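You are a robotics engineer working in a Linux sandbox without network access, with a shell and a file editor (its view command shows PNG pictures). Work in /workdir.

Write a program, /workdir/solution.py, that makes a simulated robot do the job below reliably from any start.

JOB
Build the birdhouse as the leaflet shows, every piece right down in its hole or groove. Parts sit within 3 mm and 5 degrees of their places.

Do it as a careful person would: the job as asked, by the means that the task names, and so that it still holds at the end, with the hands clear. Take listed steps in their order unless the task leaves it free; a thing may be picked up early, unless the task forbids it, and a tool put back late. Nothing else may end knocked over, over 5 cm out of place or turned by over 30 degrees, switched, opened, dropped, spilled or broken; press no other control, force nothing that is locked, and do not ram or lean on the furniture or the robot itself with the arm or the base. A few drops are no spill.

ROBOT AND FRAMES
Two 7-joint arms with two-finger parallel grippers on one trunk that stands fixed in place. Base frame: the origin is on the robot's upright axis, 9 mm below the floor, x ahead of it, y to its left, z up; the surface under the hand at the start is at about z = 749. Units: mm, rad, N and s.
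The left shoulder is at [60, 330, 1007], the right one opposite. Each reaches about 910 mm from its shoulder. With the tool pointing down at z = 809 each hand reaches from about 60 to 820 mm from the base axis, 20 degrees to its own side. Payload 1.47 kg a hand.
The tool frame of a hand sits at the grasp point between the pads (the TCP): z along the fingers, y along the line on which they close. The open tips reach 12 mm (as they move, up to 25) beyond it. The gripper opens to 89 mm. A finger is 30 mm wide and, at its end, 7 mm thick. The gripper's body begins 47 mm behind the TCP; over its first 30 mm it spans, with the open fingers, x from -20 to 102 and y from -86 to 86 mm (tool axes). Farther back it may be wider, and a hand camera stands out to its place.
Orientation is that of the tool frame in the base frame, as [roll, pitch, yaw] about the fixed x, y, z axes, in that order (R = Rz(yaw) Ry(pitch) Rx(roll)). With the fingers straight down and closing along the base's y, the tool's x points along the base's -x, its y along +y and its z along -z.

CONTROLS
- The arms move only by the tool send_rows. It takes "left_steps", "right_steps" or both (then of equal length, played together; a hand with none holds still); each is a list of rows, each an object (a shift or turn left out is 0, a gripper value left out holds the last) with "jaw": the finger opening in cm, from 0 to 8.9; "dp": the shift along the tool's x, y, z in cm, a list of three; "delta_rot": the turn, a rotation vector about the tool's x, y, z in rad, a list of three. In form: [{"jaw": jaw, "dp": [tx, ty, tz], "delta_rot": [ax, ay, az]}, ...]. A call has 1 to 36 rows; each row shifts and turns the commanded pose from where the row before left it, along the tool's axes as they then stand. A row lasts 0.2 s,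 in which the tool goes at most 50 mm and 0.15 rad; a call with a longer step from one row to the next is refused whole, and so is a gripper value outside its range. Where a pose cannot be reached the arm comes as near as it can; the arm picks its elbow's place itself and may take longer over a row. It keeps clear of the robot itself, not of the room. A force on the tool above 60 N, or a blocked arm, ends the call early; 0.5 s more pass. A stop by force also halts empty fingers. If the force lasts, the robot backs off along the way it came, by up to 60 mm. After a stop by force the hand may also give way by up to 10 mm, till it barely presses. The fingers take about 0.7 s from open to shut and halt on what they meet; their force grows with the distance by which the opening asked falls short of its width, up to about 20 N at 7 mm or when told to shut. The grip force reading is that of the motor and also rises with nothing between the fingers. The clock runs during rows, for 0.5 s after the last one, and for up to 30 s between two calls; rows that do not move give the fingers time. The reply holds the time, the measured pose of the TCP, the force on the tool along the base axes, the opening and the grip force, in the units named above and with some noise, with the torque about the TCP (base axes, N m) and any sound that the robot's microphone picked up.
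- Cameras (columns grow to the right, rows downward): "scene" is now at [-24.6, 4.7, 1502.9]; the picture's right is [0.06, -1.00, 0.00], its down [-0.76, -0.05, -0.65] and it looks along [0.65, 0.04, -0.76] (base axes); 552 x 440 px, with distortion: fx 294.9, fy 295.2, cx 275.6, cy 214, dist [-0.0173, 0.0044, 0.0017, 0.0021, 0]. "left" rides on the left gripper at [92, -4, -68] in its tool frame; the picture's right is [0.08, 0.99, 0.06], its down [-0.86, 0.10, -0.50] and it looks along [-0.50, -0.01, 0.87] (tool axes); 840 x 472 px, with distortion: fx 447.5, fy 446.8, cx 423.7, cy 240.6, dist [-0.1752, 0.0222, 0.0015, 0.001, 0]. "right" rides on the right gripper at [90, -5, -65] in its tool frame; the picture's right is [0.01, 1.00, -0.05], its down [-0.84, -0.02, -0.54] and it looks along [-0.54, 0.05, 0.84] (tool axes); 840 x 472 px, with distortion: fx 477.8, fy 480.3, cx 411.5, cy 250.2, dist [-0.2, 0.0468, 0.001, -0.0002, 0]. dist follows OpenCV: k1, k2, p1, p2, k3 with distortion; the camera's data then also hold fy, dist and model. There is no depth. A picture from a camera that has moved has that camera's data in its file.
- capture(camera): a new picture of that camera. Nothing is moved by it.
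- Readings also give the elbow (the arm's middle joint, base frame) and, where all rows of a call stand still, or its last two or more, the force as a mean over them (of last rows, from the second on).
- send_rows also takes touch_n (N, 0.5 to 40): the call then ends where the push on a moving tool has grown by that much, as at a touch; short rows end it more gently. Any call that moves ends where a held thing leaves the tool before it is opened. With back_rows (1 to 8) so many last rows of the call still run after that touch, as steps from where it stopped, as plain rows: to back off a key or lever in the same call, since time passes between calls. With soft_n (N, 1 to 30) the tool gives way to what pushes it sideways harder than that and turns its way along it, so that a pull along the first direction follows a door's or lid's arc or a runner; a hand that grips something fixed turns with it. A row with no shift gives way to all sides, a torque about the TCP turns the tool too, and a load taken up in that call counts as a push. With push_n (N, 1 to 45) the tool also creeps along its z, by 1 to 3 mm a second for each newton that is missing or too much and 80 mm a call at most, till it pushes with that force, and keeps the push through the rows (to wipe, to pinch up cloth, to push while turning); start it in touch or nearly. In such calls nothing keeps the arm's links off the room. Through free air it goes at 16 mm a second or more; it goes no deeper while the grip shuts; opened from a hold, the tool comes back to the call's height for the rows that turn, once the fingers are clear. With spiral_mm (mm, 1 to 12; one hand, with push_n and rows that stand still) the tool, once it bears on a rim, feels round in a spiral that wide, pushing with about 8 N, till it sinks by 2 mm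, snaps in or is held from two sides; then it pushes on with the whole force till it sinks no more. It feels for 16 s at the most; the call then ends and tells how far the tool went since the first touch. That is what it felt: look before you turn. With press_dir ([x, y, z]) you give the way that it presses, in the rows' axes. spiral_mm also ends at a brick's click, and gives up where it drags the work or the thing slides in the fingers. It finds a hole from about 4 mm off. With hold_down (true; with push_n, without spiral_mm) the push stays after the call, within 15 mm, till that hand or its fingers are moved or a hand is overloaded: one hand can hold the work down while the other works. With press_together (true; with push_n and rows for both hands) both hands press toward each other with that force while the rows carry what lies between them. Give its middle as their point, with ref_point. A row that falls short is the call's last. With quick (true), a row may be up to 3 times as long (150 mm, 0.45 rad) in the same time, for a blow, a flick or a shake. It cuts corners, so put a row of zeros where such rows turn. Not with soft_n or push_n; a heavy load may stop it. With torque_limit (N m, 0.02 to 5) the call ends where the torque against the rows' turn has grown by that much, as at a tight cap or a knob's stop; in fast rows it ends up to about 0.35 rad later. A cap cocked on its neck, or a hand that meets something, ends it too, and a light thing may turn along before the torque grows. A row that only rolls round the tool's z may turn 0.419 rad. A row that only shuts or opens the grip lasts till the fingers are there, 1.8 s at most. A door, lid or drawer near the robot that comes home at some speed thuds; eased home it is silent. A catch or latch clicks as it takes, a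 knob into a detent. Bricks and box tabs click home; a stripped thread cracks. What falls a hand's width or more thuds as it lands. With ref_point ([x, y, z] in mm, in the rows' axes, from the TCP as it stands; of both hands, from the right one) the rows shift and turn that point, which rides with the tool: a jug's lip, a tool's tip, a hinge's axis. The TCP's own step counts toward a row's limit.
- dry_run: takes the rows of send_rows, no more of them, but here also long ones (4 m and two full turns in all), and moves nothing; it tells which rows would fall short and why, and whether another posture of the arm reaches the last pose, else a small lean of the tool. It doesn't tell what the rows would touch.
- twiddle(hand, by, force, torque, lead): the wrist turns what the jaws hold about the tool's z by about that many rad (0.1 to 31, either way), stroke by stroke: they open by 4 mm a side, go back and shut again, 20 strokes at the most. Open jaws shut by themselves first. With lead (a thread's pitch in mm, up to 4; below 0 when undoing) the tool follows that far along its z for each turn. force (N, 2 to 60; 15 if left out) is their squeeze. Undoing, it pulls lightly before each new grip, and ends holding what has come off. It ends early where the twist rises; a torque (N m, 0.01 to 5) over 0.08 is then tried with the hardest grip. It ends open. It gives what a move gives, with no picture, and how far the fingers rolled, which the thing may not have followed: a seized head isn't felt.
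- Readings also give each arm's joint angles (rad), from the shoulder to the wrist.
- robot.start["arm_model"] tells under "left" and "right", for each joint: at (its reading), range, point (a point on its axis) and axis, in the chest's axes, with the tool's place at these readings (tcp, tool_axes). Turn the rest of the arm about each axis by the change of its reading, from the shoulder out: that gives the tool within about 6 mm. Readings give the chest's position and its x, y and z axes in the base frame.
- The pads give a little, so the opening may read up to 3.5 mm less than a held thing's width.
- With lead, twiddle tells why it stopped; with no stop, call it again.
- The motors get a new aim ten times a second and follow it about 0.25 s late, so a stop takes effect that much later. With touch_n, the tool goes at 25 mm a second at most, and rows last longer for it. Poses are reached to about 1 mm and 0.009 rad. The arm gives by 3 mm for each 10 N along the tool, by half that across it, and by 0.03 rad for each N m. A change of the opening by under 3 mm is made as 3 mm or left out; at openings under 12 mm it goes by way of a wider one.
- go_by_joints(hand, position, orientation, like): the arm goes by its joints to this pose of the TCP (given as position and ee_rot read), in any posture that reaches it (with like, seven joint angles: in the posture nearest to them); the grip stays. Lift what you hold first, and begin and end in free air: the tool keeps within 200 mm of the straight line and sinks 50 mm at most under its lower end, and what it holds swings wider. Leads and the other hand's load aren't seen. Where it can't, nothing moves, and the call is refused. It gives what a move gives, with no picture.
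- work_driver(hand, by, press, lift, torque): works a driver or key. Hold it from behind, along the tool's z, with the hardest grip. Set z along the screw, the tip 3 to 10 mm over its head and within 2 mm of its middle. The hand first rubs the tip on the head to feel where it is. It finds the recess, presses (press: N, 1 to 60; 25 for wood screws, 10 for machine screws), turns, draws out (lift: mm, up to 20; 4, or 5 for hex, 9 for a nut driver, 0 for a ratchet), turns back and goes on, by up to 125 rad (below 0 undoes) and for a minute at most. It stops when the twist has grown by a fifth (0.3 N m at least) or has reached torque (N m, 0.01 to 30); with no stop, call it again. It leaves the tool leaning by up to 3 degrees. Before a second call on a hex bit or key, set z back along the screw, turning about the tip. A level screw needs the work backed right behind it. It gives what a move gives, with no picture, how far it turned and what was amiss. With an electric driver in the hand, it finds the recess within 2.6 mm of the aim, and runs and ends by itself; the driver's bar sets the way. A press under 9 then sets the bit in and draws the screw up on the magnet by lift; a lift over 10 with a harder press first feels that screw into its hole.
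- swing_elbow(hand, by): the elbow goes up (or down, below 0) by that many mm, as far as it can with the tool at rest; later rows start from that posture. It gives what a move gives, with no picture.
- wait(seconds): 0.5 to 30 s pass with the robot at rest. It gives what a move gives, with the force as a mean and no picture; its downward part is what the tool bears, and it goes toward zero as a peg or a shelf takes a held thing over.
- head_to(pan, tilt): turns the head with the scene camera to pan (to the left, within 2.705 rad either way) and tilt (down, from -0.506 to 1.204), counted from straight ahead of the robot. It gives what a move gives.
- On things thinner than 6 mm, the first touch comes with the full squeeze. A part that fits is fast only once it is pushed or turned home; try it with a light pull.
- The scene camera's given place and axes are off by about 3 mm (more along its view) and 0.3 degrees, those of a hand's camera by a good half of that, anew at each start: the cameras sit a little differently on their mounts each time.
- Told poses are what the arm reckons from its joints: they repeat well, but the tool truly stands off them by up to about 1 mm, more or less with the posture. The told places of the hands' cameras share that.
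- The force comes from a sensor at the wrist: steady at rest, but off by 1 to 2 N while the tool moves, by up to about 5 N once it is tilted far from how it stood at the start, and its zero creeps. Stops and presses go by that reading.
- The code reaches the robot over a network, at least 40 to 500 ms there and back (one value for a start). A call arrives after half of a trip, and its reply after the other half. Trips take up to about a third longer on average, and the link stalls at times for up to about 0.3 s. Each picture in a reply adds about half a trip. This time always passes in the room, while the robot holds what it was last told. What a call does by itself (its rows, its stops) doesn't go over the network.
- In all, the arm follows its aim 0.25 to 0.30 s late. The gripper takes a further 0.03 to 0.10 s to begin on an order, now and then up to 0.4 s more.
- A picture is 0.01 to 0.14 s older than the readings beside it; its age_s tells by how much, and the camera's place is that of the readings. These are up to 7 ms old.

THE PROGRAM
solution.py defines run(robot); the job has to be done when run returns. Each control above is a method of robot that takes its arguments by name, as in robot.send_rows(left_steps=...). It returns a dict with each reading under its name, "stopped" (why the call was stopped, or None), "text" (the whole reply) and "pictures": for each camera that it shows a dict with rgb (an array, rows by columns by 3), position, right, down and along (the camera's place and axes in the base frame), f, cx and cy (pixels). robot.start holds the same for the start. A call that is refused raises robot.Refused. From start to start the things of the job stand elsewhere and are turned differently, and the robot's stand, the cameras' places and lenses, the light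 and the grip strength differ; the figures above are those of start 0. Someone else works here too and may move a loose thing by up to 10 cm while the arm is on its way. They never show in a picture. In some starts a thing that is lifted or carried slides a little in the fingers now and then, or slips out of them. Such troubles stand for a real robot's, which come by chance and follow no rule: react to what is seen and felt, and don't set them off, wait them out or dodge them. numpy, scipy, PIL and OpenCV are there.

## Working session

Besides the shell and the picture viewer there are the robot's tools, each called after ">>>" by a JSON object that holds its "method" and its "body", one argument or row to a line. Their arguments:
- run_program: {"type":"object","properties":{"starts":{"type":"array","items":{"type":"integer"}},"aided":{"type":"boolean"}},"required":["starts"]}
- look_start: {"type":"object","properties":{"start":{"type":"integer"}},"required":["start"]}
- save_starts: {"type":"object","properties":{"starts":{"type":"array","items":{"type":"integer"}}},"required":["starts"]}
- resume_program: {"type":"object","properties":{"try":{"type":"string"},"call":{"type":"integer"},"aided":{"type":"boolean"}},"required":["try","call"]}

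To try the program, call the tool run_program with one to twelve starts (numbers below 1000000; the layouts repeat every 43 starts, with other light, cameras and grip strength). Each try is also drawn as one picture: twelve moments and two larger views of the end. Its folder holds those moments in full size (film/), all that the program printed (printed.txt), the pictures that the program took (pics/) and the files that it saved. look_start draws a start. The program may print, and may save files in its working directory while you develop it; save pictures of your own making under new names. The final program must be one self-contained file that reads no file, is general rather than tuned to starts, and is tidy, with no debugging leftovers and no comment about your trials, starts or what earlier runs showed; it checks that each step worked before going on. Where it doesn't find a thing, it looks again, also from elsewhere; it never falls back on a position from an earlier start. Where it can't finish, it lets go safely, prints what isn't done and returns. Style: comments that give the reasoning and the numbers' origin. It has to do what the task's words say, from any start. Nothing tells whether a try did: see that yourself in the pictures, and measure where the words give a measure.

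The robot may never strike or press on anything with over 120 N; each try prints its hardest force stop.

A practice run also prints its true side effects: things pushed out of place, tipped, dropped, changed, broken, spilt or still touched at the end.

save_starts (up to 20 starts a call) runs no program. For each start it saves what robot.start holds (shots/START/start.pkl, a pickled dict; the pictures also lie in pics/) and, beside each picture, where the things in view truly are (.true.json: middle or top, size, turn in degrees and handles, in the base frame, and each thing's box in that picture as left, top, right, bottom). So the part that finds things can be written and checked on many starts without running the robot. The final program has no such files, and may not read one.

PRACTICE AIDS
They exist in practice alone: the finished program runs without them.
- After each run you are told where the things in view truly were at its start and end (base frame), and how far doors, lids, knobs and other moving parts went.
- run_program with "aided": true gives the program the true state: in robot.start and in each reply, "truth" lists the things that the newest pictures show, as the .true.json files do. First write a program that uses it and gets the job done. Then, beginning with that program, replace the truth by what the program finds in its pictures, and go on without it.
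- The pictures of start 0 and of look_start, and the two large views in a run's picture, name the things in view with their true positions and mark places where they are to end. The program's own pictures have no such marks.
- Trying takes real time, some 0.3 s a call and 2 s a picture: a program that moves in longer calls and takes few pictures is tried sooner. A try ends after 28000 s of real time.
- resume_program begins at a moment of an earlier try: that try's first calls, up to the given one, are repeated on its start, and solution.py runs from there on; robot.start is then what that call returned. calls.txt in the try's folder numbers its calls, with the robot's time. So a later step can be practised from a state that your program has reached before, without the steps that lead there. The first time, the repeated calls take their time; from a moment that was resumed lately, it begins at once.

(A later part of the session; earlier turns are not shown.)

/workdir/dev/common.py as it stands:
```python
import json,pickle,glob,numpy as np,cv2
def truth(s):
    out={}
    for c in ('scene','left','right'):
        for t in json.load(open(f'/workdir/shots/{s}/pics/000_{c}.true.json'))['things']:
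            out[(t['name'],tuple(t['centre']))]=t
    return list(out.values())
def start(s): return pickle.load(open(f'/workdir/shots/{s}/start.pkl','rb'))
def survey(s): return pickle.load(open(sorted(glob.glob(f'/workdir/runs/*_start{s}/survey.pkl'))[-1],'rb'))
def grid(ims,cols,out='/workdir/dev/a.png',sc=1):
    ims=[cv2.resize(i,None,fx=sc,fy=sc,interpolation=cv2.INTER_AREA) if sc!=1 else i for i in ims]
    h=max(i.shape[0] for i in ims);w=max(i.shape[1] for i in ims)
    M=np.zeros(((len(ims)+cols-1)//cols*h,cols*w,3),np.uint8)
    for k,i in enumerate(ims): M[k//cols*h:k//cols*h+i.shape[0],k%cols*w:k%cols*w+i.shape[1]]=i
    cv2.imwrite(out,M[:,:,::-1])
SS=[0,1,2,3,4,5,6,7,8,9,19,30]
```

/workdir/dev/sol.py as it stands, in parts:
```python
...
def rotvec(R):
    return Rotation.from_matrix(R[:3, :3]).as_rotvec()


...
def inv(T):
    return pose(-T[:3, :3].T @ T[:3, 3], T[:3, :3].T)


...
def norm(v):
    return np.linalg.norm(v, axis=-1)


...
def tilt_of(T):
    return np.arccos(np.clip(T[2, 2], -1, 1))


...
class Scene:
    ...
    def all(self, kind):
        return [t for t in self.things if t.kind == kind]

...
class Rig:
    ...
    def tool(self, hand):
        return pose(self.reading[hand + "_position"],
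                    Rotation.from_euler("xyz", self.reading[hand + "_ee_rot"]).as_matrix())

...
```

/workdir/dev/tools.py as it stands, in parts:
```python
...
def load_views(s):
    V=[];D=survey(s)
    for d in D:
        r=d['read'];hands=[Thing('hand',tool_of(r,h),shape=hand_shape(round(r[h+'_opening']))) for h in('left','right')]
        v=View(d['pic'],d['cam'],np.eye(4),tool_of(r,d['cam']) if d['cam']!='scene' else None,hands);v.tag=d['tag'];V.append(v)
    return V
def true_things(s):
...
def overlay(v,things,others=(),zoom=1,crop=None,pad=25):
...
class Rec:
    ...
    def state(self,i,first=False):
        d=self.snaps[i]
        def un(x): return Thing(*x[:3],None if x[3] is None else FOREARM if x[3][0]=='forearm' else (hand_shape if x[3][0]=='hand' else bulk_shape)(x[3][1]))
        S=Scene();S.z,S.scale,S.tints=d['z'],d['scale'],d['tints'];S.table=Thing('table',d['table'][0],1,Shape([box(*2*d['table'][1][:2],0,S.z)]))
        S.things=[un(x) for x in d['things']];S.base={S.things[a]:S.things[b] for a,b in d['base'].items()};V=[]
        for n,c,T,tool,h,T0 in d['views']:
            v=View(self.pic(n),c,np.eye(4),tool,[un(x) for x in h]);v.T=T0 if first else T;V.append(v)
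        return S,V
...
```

>>> {"method": "run_program", "body": {
  "starts": [0,1,2,3,5,9]
}}

```text
start 0: the program ran to its end; ended at 401 s after 225 calls; force stops 0; side effects: house wall is still touched; picture: runs/011_start0/film.png
truly, at the start (base frame, mm): birdhouse floor middle [609.0, 4.0, 760.0], turned -107.0 degrees; grooved corner post middle [697.0, -204.0, 818.0], turned 107.0 degrees; grooved corner post middle [715.0, -264.0, 818.0], turned 107.0 degrees; grooved corner post middle [734.0, -325.0, 818.0], turned -161.0 degrees; grooved corner post middle [753.0, -385.0, 818.0], turned 107.0 degrees; pink door wall middle [616.0, 374.0, 806.0], turned 105.0 degrees; cream window wall middle [647.0, 256.0, 806.0], turned 105.0 degrees; green plain wall middle [730.0, 277.0, 806.0], turned 105.0 degrees; cream window wall middle [699.0, 396.0, 806.0], turned 105.0 degrees; picket fence middle [622.0, -236.0, 784.0], turned 107.0 degrees; picket fence middle [673.0, -401.0, 784.0], turned 107.0 degrees; yellow perch middle [821.0, -414.0, 776.0], turned -172.0 degrees; pine ceiling board middle [519.0, -285.0, 765.0], turned 109.0 degrees; blue roof middle [487.0, 237.0, 791.0], turned 99.0 degrees; red chimney middle [802.0, -331.0, 771.0], turned 8.0 degrees; post block middle [684.0, -307.0, 761.0], turned -73.0 degrees
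truly, at the end (base frame, mm): birdhouse floor middle [609.0, 4.0, 760.0], turned -107.0 degrees; grooved corner post middle [667.0, -69.0, 816.0], turned 160.0 degrees; grooved corner post middle [698.0, 30.0, 816.0], turned -106.0 degrees; grooved corner post middle [567.0, -38.0, 816.0], turned -18.0 degrees; grooved corner post middle [598.0, 62.0, 816.0], turned 163.0 degrees; pink door wall middle [616.0, 374.0, 806.0], turned 105.0 degrees; cream window wall middle [647.0, 256.0, 806.0], turned 105.0 degrees; green plain wall middle [683.0, -19.0, 916.0], turned 73.0 degrees; cream window wall middle [699.0, 396.0, 806.0], turned 105.0 degrees; picket fence middle [622.0, -236.0, 784.0], turned 107.0 degrees; pine ceiling board middle [519.0, -285.0, 765.0], turned 109.0 degrees; blue roof middle [487.0, 237.0, 791.0], turned 99.0 degrees; red chimney middle [802.0, -331.0, 771.0], turned 8.0 degrees; birdhouse leaflet middle [907.0, -48.0, 882.0], turned -85.0 degrees; post block middle [684.0, -307.0, 761.0], turned -73.0 degrees; wall block middle [673.0, 326.0, 761.0], turned -75.0 degrees
(floor, seat, sink)
    ~~~~~~~~~~~^^^^^^^^^^^^^^^^^^^
  File "solution.py", line 1562, in insert
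    raise Trouble(f"the {piece.kind} doesn't go in")
<run_path>.Trouble: the plain wall doesn't go in

cpu 45 pics 75 calls 225

start 1: the program ran to its end; ended at 276 s after 157 calls; force stops 0; side effects: none; picture: runs/011_start1/film.png
truly, at the start (base frame, mm): birdhouse floor middle [503.0, 20.0, 760.0], turned 13.0 degrees; grooved corner post middle [680.0, -228.0, 824.0], turned 86.0 degrees; grooved corner post middle [675.0, -297.0, 824.0], turned 86.0 degrees; grooved corner post middle [671.0, -366.0, 824.0], turned 86.0 degrees; grooved corner post middle [666.0, -435.0, 824.0], turned 86.0 degrees; pink door wall middle [661.0, 368.0, 811.0], turned 78.0 degrees; cream window wall middle [569.0, 388.0, 811.0], turned 78.0 degrees; green plain wall middle [632.0, 237.0, 811.0], turned 78.0 degrees; cream window wall middle [540.0, 257.0, 811.0], turned 78.0 degrees; picket fence middle [591.0, -231.0, 787.0], turned 86.0 degrees; picket fence middle [578.0, -419.0, 787.0], turned 86.0 degrees; yellow perch middle [443.0, -383.0, 778.0], turned -6.0 degrees; pine ceiling board middle [448.0, -240.0, 766.0], turned -103.0 degrees; blue roof middle [413.0, 291.0, 795.0], turned -111.0 degrees; red chimney middle [501.0, -439.0, 773.0], turned -108.0 degrees; post block middle [626.0, -328.0, 761.0], turned -94.0 degrees
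truly, at the end (base frame, mm): birdhouse floor middle [503.0, 21.0, 760.0], turned 13.0 degrees; grooved corner post middle [540.0, 116.0, 822.0], turned 13.0 degrees; grooved corner post middle [428.0, 91.0, 822.0], turned 103.0 degrees; grooved corner post middle [671.0, -366.0, 824.0], turned 86.0 degrees; grooved corner post middle [565.0, 4.0, 822.0], turned -167.0 degrees; pink door wall middle [661.0, 368.0, 811.0], turned 78.0 degrees; cream window wall middle [569.0, 388.0, 811.0], turned 78.0 degrees; green plain wall middle [632.0, 237.0, 811.0], turned 78.0 degrees; cream window wall middle [540.0, 257.0, 811.0], turned 78.0 degrees; picket fence middle [591.0, -231.0, 787.0], turned 86.0 degrees; picket fence middle [578.0, -419.0, 787.0], turned 86.0 degrees; yellow perch middle [443.0, -383.0, 778.0], turned -6.0 degrees; pine ceiling board middle [448.0, -240.0, 766.0], turned -103.0 degrees; blue roof middle [413.0, 291.0, 795.0], turned -111.0 degrees; red chimney middle [501.0, -439.0, 773.0], turned -108.0 degrees; post block middle [626.0, -328.0, 761.0], turned -94.0 degrees
~~~~~~~^^^^^^^^^^^^^^^^^^^^
  File "solution.py", line 1378, in follow
    raise Trouble(f"the {hand} arm didn't get where it was sent")
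<run_path>.Trouble: the right arm didn't get where it was sent

cpu 42 pics 51 calls 157

start 2: the program ran to its end; ended at 254 s after 159 calls; force stops 0; side effects: house post is still touched; picture: runs/011_start2/film.png
truly, at the start (base frame, mm): birdhouse floor middle [518.0, -11.0, 749.0], turned 12.0 degrees; grooved corner post middle [728.0, -169.0, 806.0], turned 91.0 degrees; grooved corner post middle [730.0, -231.0, 806.0], turned 91.0 degrees; grooved corner post middle [731.0, -293.0, 806.0], turned 91.0 degrees; grooved corner post middle [732.0, -355.0, 806.0], turned 91.0 degrees; pink door wall middle [658.0, 302.0, 795.0], turned 107.0 degrees; cream window wall middle [623.0, 417.0, 795.0], turned -73.0 degrees; green plain wall middle [542.0, 393.0, 795.0], turned -73.0 degrees; cream window wall middle [577.0, 277.0, 795.0], turned 107.0 degrees; picket fence middle [648.0, -179.0, 773.0], turned -89.0 degrees; picket fence middle [652.0, -348.0, 773.0], turned 91.0 degrees; yellow perch middle [583.0, -268.0, 765.0], turned 51.0 degrees; pine ceiling board middle [420.0, -232.0, 755.0], turned 76.0 degrees; blue roof middle [409.0, 312.0, 780.0], turned -81.0 degrees; red chimney middle [457.0, -360.0, 760.0], turned 170.0 degrees; post block middle [688.0, -263.0, 750.0], turned -89.0 degrees
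truly, at the end (base frame, mm): birdhouse floor middle [517.0, -11.0, 749.0], turned 12.0 degrees; grooved corner post middle [727.0, -169.0, 806.0], turned 91.0 degrees; grooved corner post middle [575.0, -26.0, 822.0], turned 13.0 degrees; grooved corner post middle [552.0, 74.0, 804.0], turned 13.0 degrees; grooved corner post middle [451.0, 52.0, 804.0], turned 102.0 degrees; pink door wall middle [658.0, 302.0, 795.0], turned 107.0 degrees; cream window wall middle [623.0, 417.0, 795.0], turned -73.0 degrees; green plain wall middle [542.0, 393.0, 795.0], turned -73.0 degrees; cream window wall middle [577.0, 277.0, 795.0], turned 107.0 degrees; picket fence middle [648.0, -179.0, 773.0], turned -89.0 degrees; picket fence middle [651.0, -348.0, 773.0], turned 91.0 degrees; yellow perch middle [583.0, -268.0, 765.0], turned 51.0 degrees; pine ceiling board middle [420.0, -232.0, 755.0], turned 76.0 degrees; blue roof middle [409.0, 312.0, 780.0], turned -81.0 degrees; red chimney middle [457.0, -360.0, 760.0], turned 170.0 degrees; wall block middle [600.0, 347.0, 750.0], turned -73.0 degrees
insert(floor, seat, sink)
    ~~~~~~~~~~~^^^^^^^^^^^^^^^^^^^
  File "solution.py", line 1562, in insert
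    raise Trouble(f"the {piece.kind} doesn't go in")
<run_path>.Trouble: the post doesn't go in

cpu 40 pics 55 calls 159

start 3: the program ran to its end; ended at 193 s after 102 calls; force stops 0; side effects: house post is still touched; picture: runs/011_start3/film.png
truly, at the start (base frame, mm): birdhouse floor middle [603.0, -155.0, 755.0], turned -105.0 degrees; grooved corner post middle [684.0, 19.0, 817.0], turned -98.0 degrees; grooved corner post middle [694.0, 86.0, 817.0], turned -98.0 degrees; grooved corner post middle [704.0, 153.0, 817.0], turned 169.0 degrees; grooved corner post middle [714.0, 220.0, 817.0], turned -98.0 degrees; pink door wall middle [659.0, -529.0, 804.0], turned 78.0 degrees; cream window wall middle [686.0, -400.0, 804.0], turned 78.0 degrees; green plain wall middle [595.0, -381.0, 804.0], turned 78.0 degrees; cream window wall middle [568.0, -510.0, 804.0], turned 78.0 degrees; picket fence middle [772.0, 15.0, 781.0], turned -98.0 degrees; picket fence middle [799.0, 198.0, 781.0], turned -98.0 degrees; pine ceiling board middle [462.0, -408.0, 761.0], turned -29.0 degrees; blue roof middle [561.0, 142.0, 789.0], turned -15.0 degrees; red chimney middle [719.0, -556.0, 767.0], turned -101.0 degrees
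truly, at the end (base frame, mm): birdhouse floor middle [603.0, -155.0, 755.0], turned -105.0 degrees; grooved corner post middle [669.0, -231.0, 833.0], turned 166.0 degrees; grooved corner post middle [694.0, 86.0, 817.0], turned -98.0 degrees; grooved corner post middle [704.0, 153.0, 817.0], turned 169.0 degrees; grooved corner post middle [714.0, 220.0, 817.0], turned -98.0 degrees; pink door wall middle [659.0, -529.0, 804.0], turned 78.0 degrees; cream window wall middle [686.0, -400.0, 804.0], turned 78.0 degrees; green plain wall middle [595.0, -381.0, 804.0], turned 78.0 degrees; cream window wall middle [568.0, -510.0, 804.0], turned 78.0 degrees; picket fence middle [772.0, 15.0, 781.0], turned -98.0 degrees; picket fence middle [799.0, 198.0, 781.0], turned -98.0 degrees; yellow perch middle [750.0, -420.0, 772.0], turned 12.0 degrees; pine ceiling board middle [462.0, -408.0, 761.0], turned -29.0 degrees; blue roof middle [561.0, 142.0, 789.0], turned -15.0 degrees; wall block middle [627.0, -455.0, 756.0], turned 78.0 degrees; birdhouse leaflet middle [930.0, -252.0, 882.0], turned -105.0 degrees
insert(floor, seat, sink)
    ~~~~~~~~~~~^^^^^^^^^^^^^^^^^^^
  File "solution.py", line 1562, in insert
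    raise Trouble(f"the {piece.kind} doesn't go in")
<run_path>.Trouble: the post doesn't go in

cpu 38 pics 35 calls 102

start 5: the program ran to its end; ended at 209 s after 108 calls; force stops 0; side effects: house post is still touched; picture: runs/011_start5/film.png
truly, at the start (base frame, mm): birdhouse floor middle [566.0, 110.0, 759.0], turned 28.0 degrees; grooved corner post middle [712.0, -77.0, 816.0], turned 88.0 degrees; grooved corner post middle [709.0, -138.0, 816.0], turned 87.0 degrees; grooved corner post middle [706.0, -200.0, 816.0], turned 87.0 degrees; grooved corner post middle [703.0, -262.0, 816.0], turned 87.0 degrees; pink door wall middle [708.0, 384.0, 804.0], turned 121.0 degrees; cream window wall middle [574.0, 444.0, 804.0], turned 121.0 degrees; green plain wall middle [636.0, 341.0, 804.0], turned 121.0 degrees; cream window wall middle [647.0, 487.0, 804.0], turned 121.0 degrees; picket fence middle [632.0, -81.0, 783.0], turned 87.0 degrees; picket fence middle [624.0, -250.0, 783.0], turned 87.0 degrees; yellow perch middle [786.0, -386.0, 775.0], turned 6.0 degrees; pine ceiling board middle [503.0, -243.0, 764.0], turned -79.0 degrees; blue roof middle [441.0, 375.0, 790.0], turned -12.0 degrees; red chimney middle [803.0, -179.0, 770.0], turned -177.0 degrees; post block middle [666.0, -167.0, 760.0], turned -93.0 degrees
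truly, at the end (base frame, mm): birdhouse floor middle [564.0, 107.0, 759.0], turned 29.0 degrees; grooved corner post middle [712.0, -77.0, 816.0], turned 88.0 degrees; grooved corner post middle [709.0, -139.0, 816.0], turned 87.0 degrees; grooved corner post middle [576.0, 199.0, 826.0], turned 29.0 degrees; pink door wall middle [708.0, 384.0, 804.0], turned 121.0 degrees; cream window wall middle [574.0, 444.0, 804.0], turned 121.0 degrees; green plain wall middle [636.0, 341.0, 804.0], turned 121.0 degrees; cream window wall middle [647.0, 487.0, 804.0], turned 121.0 degrees; picket fence middle [624.0, -250.0, 783.0], turned 87.0 degrees; pine ceiling board middle [503.0, -243.0, 764.0], turned -79.0 degrees; blue roof middle [441.0, 375.0, 790.0], turned -12.0 degrees; red chimney middle [803.0, -179.0, 770.0], turned -177.0 degrees; wall block middle [641.0, 414.0, 760.0], turned -59.0 degrees; birdhouse leaflet middle [911.0, 113.0, 889.0], turned -87.0 degrees; post block middle [665.0, -167.0, 760.0], turned -93.0 degrees
insert(floor, seat, sink)
    ~~~~~~~~~~~^^^^^^^^^^^^^^^^^^^
  File "solution.py", line 1562, in insert
    raise Trouble(f"the {piece.kind} doesn't go in")
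<run_path>.Trouble: the post doesn't go in

cpu 39 pics 35 calls 108

start 9: the program ran to its end; ended at 433 s after 225 calls; force stops 0; side effects: house wall is still touched; picture: runs/011_start9/film.png
truly, at the start (base frame, mm): birdhouse floor middle [612.0, -59.0, 756.0], turned -86.0 degrees; grooved corner post middle [774.0, -278.0, 819.0], turned 69.0 degrees; grooved corner post middle [750.0, -342.0, 819.0], turned 69.0 degrees; grooved corner post middle [726.0, -406.0, 819.0], turned 69.0 degrees; grooved corner post middle [702.0, -471.0, 819.0], turned 69.0 degrees; pink door wall middle [744.0, 298.0, 806.0], turned 83.0 degrees; cream window wall middle [651.0, 309.0, 806.0], turned 83.0 degrees; green plain wall middle [635.0, 177.0, 806.0], turned 83.0 degrees; cream window wall middle [727.0, 166.0, 806.0], turned 83.0 degrees; picket fence middle [688.0, -256.0, 782.0], turned 69.0 degrees; picket fence middle [622.0, -431.0, 782.0], turned 69.0 degrees; yellow perch middle [440.0, -50.0, 773.0], turned -41.0 degrees; pine ceiling board middle [509.0, -330.0, 761.0], turned -104.0 degrees; blue roof middle [498.0, 289.0, 790.0], turned -1.0 degrees; red chimney middle [646.0, -368.0, 780.0], turned 69.0 degrees; wall block middle [689.0, 238.0, 757.0], turned -97.0 degrees
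truly, at the end (base frame, mm): birdhouse floor middle [612.0, -59.0, 756.0], turned -86.0 degrees; grooved corner post middle [579.0, -3.0, 816.0], turned 93.0 degrees; grooved corner post middle [586.0, -118.0, 816.0], turned 4.0 degrees; grooved corner post middle [692.0, 4.0, 816.0], turned 4.0 degrees; grooved corner post middle [699.0, -110.0, 816.0], turned 4.0 degrees; pink door wall middle [743.0, 298.0, 806.0], turned 83.0 degrees; cream window wall middle [651.0, 309.0, 806.0], turned 83.0 degrees; green plain wall middle [696.0, -52.0, 927.0], turned 94.0 degrees; cream window wall middle [727.0, 166.0, 806.0], turned 83.0 degrees; picket fence middle [688.0, -256.0, 782.0], turned 69.0 degrees; picket fence middle [622.0, -431.0, 782.0], turned 69.0 degrees; yellow perch middle [440.0, -50.0, 773.0], turned -41.0 degrees; pine ceiling board middle [509.0, -330.0, 761.0], turned -104.0 degrees; blue roof middle [498.0, 289.0, 790.0], turned -1.0 degrees; red chimney middle [646.0, -368.0, 780.0], turned 69.0 degrees; birdhouse leaflet middle [917.0, -14.0, 883.0], turned -89.0 degrees
(floor, seat, sink)
    ~~~~~~~~~~~^^^^^^^^^^^^^^^^^^^
  File "solution.py", line 1562, in insert
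    raise Trouble(f"the {piece.kind} doesn't go in")
<run_path>.Trouble: the plain wall doesn't go in

cpu 44 pics 75 calls 225
```

```bash
cd /workdir && for s in 0 3 5 9 2; do echo == $s; sed '/^Traceback/,$d' runs/011_start$s/log.txt | tail -n 25 | head -12 | grep -v MISSED | sed 's/  */ /g' | cut -c1-130; done;  sed '/^Traceback/,$d' runs/011_start1/log.txt | tail -4; cd dev; python -c "
from tools import *
print(Rec(1).calls[-1][2]['text'][-520:-150])"
```

```text
== 0
 measure [0.82 0.75] slid [ 0.3 0.6 -0.66 0.16 -0.04 0.49] base [ 0.36 -1.49 -0.7 -0.21 -0.08 -0.09] #27
 measure [0.77 0.76] slid [-0.33 0.1 0.46 -0.03 -0.21 -0.07] base [ 0.06 0.09 -0.02 -0.08 -0.01 -0.01] #28
 error [-0.27 0.03 98.27] [-0.06 -0.05 0.24]
 down [-0.01 0.27 0.65] [ 0.33 -0.17 0.24] [0.1, -0.1, 0.9] True
 measure [0.88 0.74] slid [ 0.78 0.02 -1.38 0.02 -0.55 -0.13] base [ 0.13 0.54 0.22 -0.09 -0.05 -0.01] #29
 seen [0.03 0.44 1.89] [ 0.96 -0.24 0.37]
 measure [0.78 0.76] slid [-0.51 -0.18 1.13 -0.01 0.27 0.06] base [-0.22 -0.7 -0.33 -0.01 0.01 0.06] #30
 error [ 0.01 -0.02 98.94] [ 0.14 0.34 -0.23]
 down [ 0.53 -0.5 95.77] [-0.42 0.25 -0.21] [-0.1, 0.0, 0.8] True
 measure [0.77 0.75] slid [ 0.14 0.09 -0.47 -0. 0.09 0.04] base [ 0.12 -0.05 0.1 0.01 0.05 0.03] #31
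 seen [ 0.31 -0.48 96.22] [-0.52 0.22 -0.27]
== 3
 measure [0.72 0.85] slid [ 0.22 -0.43 -1.29 0.07 0.35 0.12] base [-0.23 -0.25 -0.13 -0. -0.01 -0. ] #3
 measure [0.74 0.82] slid [-0.14 -0.03 0.21 -0.12 -0.01 0.1 ] base [-0.3 0.13 -0.26 -0. -0.01 -0.01] #4
 error [ 0.1 0.35 16.86] [ 0.04 0.06 -0.04]
 down [0.96 0.37 1.76] [-0.07 0.09 -0.07] [-0.3, -0.5, 0.4] True
 measure [0.79 0.83] slid [0.06 0.43 0.04 0.01 0.02 0.28] base [ 0.2 -0.24 0.18 -0.01 -0.01 -0.02] #5
 seen [0.8 0.34 1.53] [ 0.03 0.06 -0.32]
 measure [0.74 0.82] slid [ 0.01 -0.42 -0.05 -0.03 0.02 -0.09] base [-0.02 0.26 0.14 -0. -0. 0.02] #6
 error [-0.33 0.1 16.92] [0.11 0.14 0.11]
 down [0.75 0.15 1.62] [0.09 0.03 0.22] [-0.2, 0.0, 0.3] True
 measure [0.79 0.83] slid [-0.09 0.11 0.28 -0.08 -0.07 0.16] base [-0.07 -0.2 -0.24 -0.01 -0.01 -0.02] #7
 seen [0.7 0.25 1.54] [0.09 0.11 0.07]
== 5
 measure [0.68 0.86] slid [-0.38 -1.01 -0.57 -0.38 0.34 0.08] base [-0.98 0.59 -0.25 0.02 0.04 0.06] #3
 measure [0.49 0.82] slid [ 1.21 -0.28 -2.91 0.01 -0.44 0.17] base [-0.31 0.06 0.21 0.02 -0. -0. ] #4
 error [ 0.63 1.19 19.43] [ 0.38 -0.15 0.3 ]
 down [-0.57 0.55 19.22] [0.42 0.13 0.24] [0.4, 0.1, 0.3] True
 measure [0.57 0.85] slid [-2.47 0.16 8.09 -0.1 -0.29 0.07] base [-0.34 -0.22 -0. 0.03 -0.01 0.3 ] #5
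 seen [-0.03 0.41 10.71] [ 0.18 0.36 -0.15]
 measure [0.57 0.84] slid [-1.61 -0.1 0.71 0.05 0.92 0.3 ] base [-0.01 -0.28 -0.01 0.02 0.02 -0.05] #6
 error [ 0.13 -0.02 16.15] [-0. -0.21 0.14]
 down [-0.07 -0.32 9.55] [-0. -0.21 0.14] [0.1, 0.0, -0.1] True
 measure [0.6 0.84] slid [ 0.35 -0.15 -0.43 0. -0.27 0.05] base [-0.62 -0.5 -0.1 0.01 0. 0.25] #7
 seen [ 0.67 0.19 10.14] [-0.13 0.04 -0.16]
== 9
 measure [0.68 0.68] slid [ 0.26 -0.63 -1.21 -0.16 -0.23 -0.29] base [-0.69 -0.55 -0.59 0.1 0.15 -0.02] #27
 measure [0.69 0.69] slid [-0. -0.03 0.46 -0.07 -0.08 -0.02] base [-0.04 0.08 -0.3 0.07 0.13 -0.01] #28
 error [ 0.08 -0.09 106.92] [ 0.07 -0.1 -0.13]
 down [-0.22 -0.86 1.2 ] [-0.3 -0.63 0.06] [0.8, -0.1, 0.7] True
 measure [0.84 0.68] slid [ 0.19 -0.35 -0.48 0.11 -0.23 -0.08] base [-0.44 -0.67 -0.15 -0.01 -0.2 0.09] #29
 seen [-0.11 -0.78 1.56] [-0.52 -0.38 0.08]
 measure [0.68 0.68] slid [-0.61 0.34 0.49 -0.13 0.11 0. ] base [ 0.51 0.51 0.03 0.04 0.18 -0.1 ] #30
 error [ -0.7 -0.22 108.07] [-0.36 -0.06 0.1 ]
 down [ 1.31 -1.89 1.17] [-0.48 -0.07 0.04] [0.0, 0.2, 0.5] True
 measure [0.87 0.68] slid [-0.11 0.14 -0.35 -0.19 0.16 0.09] base [ 0.29 -0.55 -0.37 0.06 0.19 -0.16] #31
 seen [ 1.27 -1.08 2.07] [-0.37 -0.38 0.03]
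== 2
 measure [0.61 0.73] slid [-0.16 -1.72 -1.43 -0.88 0.01 -0.16] base [-0.7 0.03 -1.1 0. 0.03 0.04] #15
 measure [0.63 0.73] slid [-1.65 -0.05 1.63 -0.02 1.54 -0.01] base [-0.39 0.08 -0.09 -0. -0. 0.01] #16
 error [ 0.21 0.37 15.81] [0.2 0.06 0.05]
 down [ 0.19 0.14 -0.19] [ 0.05 0.2 -0.06] [-1.2, -0.6, 4.7] False
 measure [0.63 0.74] slid [ 1.44 -0.04 -1.58 0.01 -1.51 0.08] base [ 0.04 0.21 0.1 -0.03 -0.02 -0.04] #17
 seen [-0.71 -0.2 1.3 ] [-0.24 1.71 -0.09]
 measure [0.63 0.72] slid [0.01 0.29 0.38 0.11 0.18 0.12] base [-0.62 -0.37 -0.17 0. 0. -0.11] #18
 error [ 0.19 0.08 16.57] [-0.07 0.09 0.02]
 down [-0.24 0.01 0.97] [-0.04 -0.02 0.02] [0.0, 0.4, -0.1] True
 measure [0.64 0.73] slid [ 0.42 -0.3 -1.01 0.02 -1.05 -0.04] base [-0.44 0.1 0.23 -0.01 -0.02 -0. ] #19
 seen [-1.05 -0.03 1.74] [-0.24 1.03 0.08]
   track post 0.528 199 [-0.14  0.01 -0.03] #22
   grip 25.2 25.135 [-0.3, 0.5, -0.5] off [0.79 0.05 0.57]
   stopped stopped in row 5 (right hand): the held thing left the tool; the commanded pose is now the measured one
   travel off right 404.37 [ 453.9   -21.24 1010.74]
: [-0.3, 0.2, -0.4]
right_wrist_torque: [-0.03, -0.03, -0.01]
right_opening: 0.0
right_gripper_force: 20.0
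right_joint angles: [-0.058, 0.487, 0.005, 1.26, -0.003, 1.391, 0.019]
right_elbow: [243.0, -339.9, 1241.0]
right joints allow a turn about the tool's z of: [3.142, -3.316]
chest position: [-0.0, -0.0, 1007.0]
chest axes: [[1.0, 0.0, 0.0001], [0.0, 1.0, 0.0], [-0
```

```bash
cd /workdir/dev && cat >> tools.py <<'EOF'
def show(items,size=440,pad=50,cols=4):
    ims=[]
    for s,i,k in items:
        S,V=(s if isinstance(s,Rec) else Rec(s)).state(i);c=[min(S.all(k),key=lambda t:min(norm(t.middle-v.tool[:3,3]) for v in V if v.tool is not None))] if k else None
        ims+=[overlay(v,S.things,zoom=size if k else size/v.size[0],crop=c,pad=pad) for v in V]
    grid(ims,cols)
EOF
python -c "
from tools import *
show([(5,3,'post'),(5,4,'post'),(5,7,'post'),(2,16,'post')])
for s in (0,2,3,5,9):
    S,V=Rec(s).state(0);TT=true_things(s);E=np.array([min(((th.middle-q.centre) for q in TT if q.kind==th.kind),key=norm) for th in S.things if th.kind!='leaflet' and tilt_of(th.T)<.2])
    print(s,E.mean(0),end=' ');Ts,_=pickle.load(open(f'fit{s}.pkl','rb'));W=load_views(s)
    for c,j in(('left',1),('right',9)):
        v=[v for v in V if v.camera==c][-1];D=inv(inv(W[j].told)@Ts[j])@inv(v.told)@v.T;print(D[:3,3],1000*rotvec(D),end=' ')
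    print()
"
```

```text
0 [-0.06  0.52 -0.49] [ 1.24 -0.05 -0.04] [ 1.27 -0.83  1.47] [-1.16 -0.59  0.87] [ 1.47  1.91 -2.23] 
2 [0.77 0.03 1.75] [ 0.19 -0.07  1.56] [-2.72  2.84  0.97] [-2.71  2.67  0.1 ] [10.31  6.72  3.22] 
3 [ 0.59 -0.45 -1.76] [1.1  0.14 0.22] [ 0.95 -1.07 -2.15] [ 0.41 -1.5   0.25] [-1.11 -0.03 -0.6 ] 
5 [ 0.29  0.55 -0.58] [ 0.42 -0.57  0.55] [-0.79 -2.23 -2.49] [-0.41  0.05  2.62] [-2.56 -3.68 -2.22] 
9 [-0.57 -0.72 -0.05] [-0.17  0.8  -0.78] [ 0.06  0.78 -0.5 ] [-1.42  1.26 -2.02] [4.74 4.99 0.67] 
```

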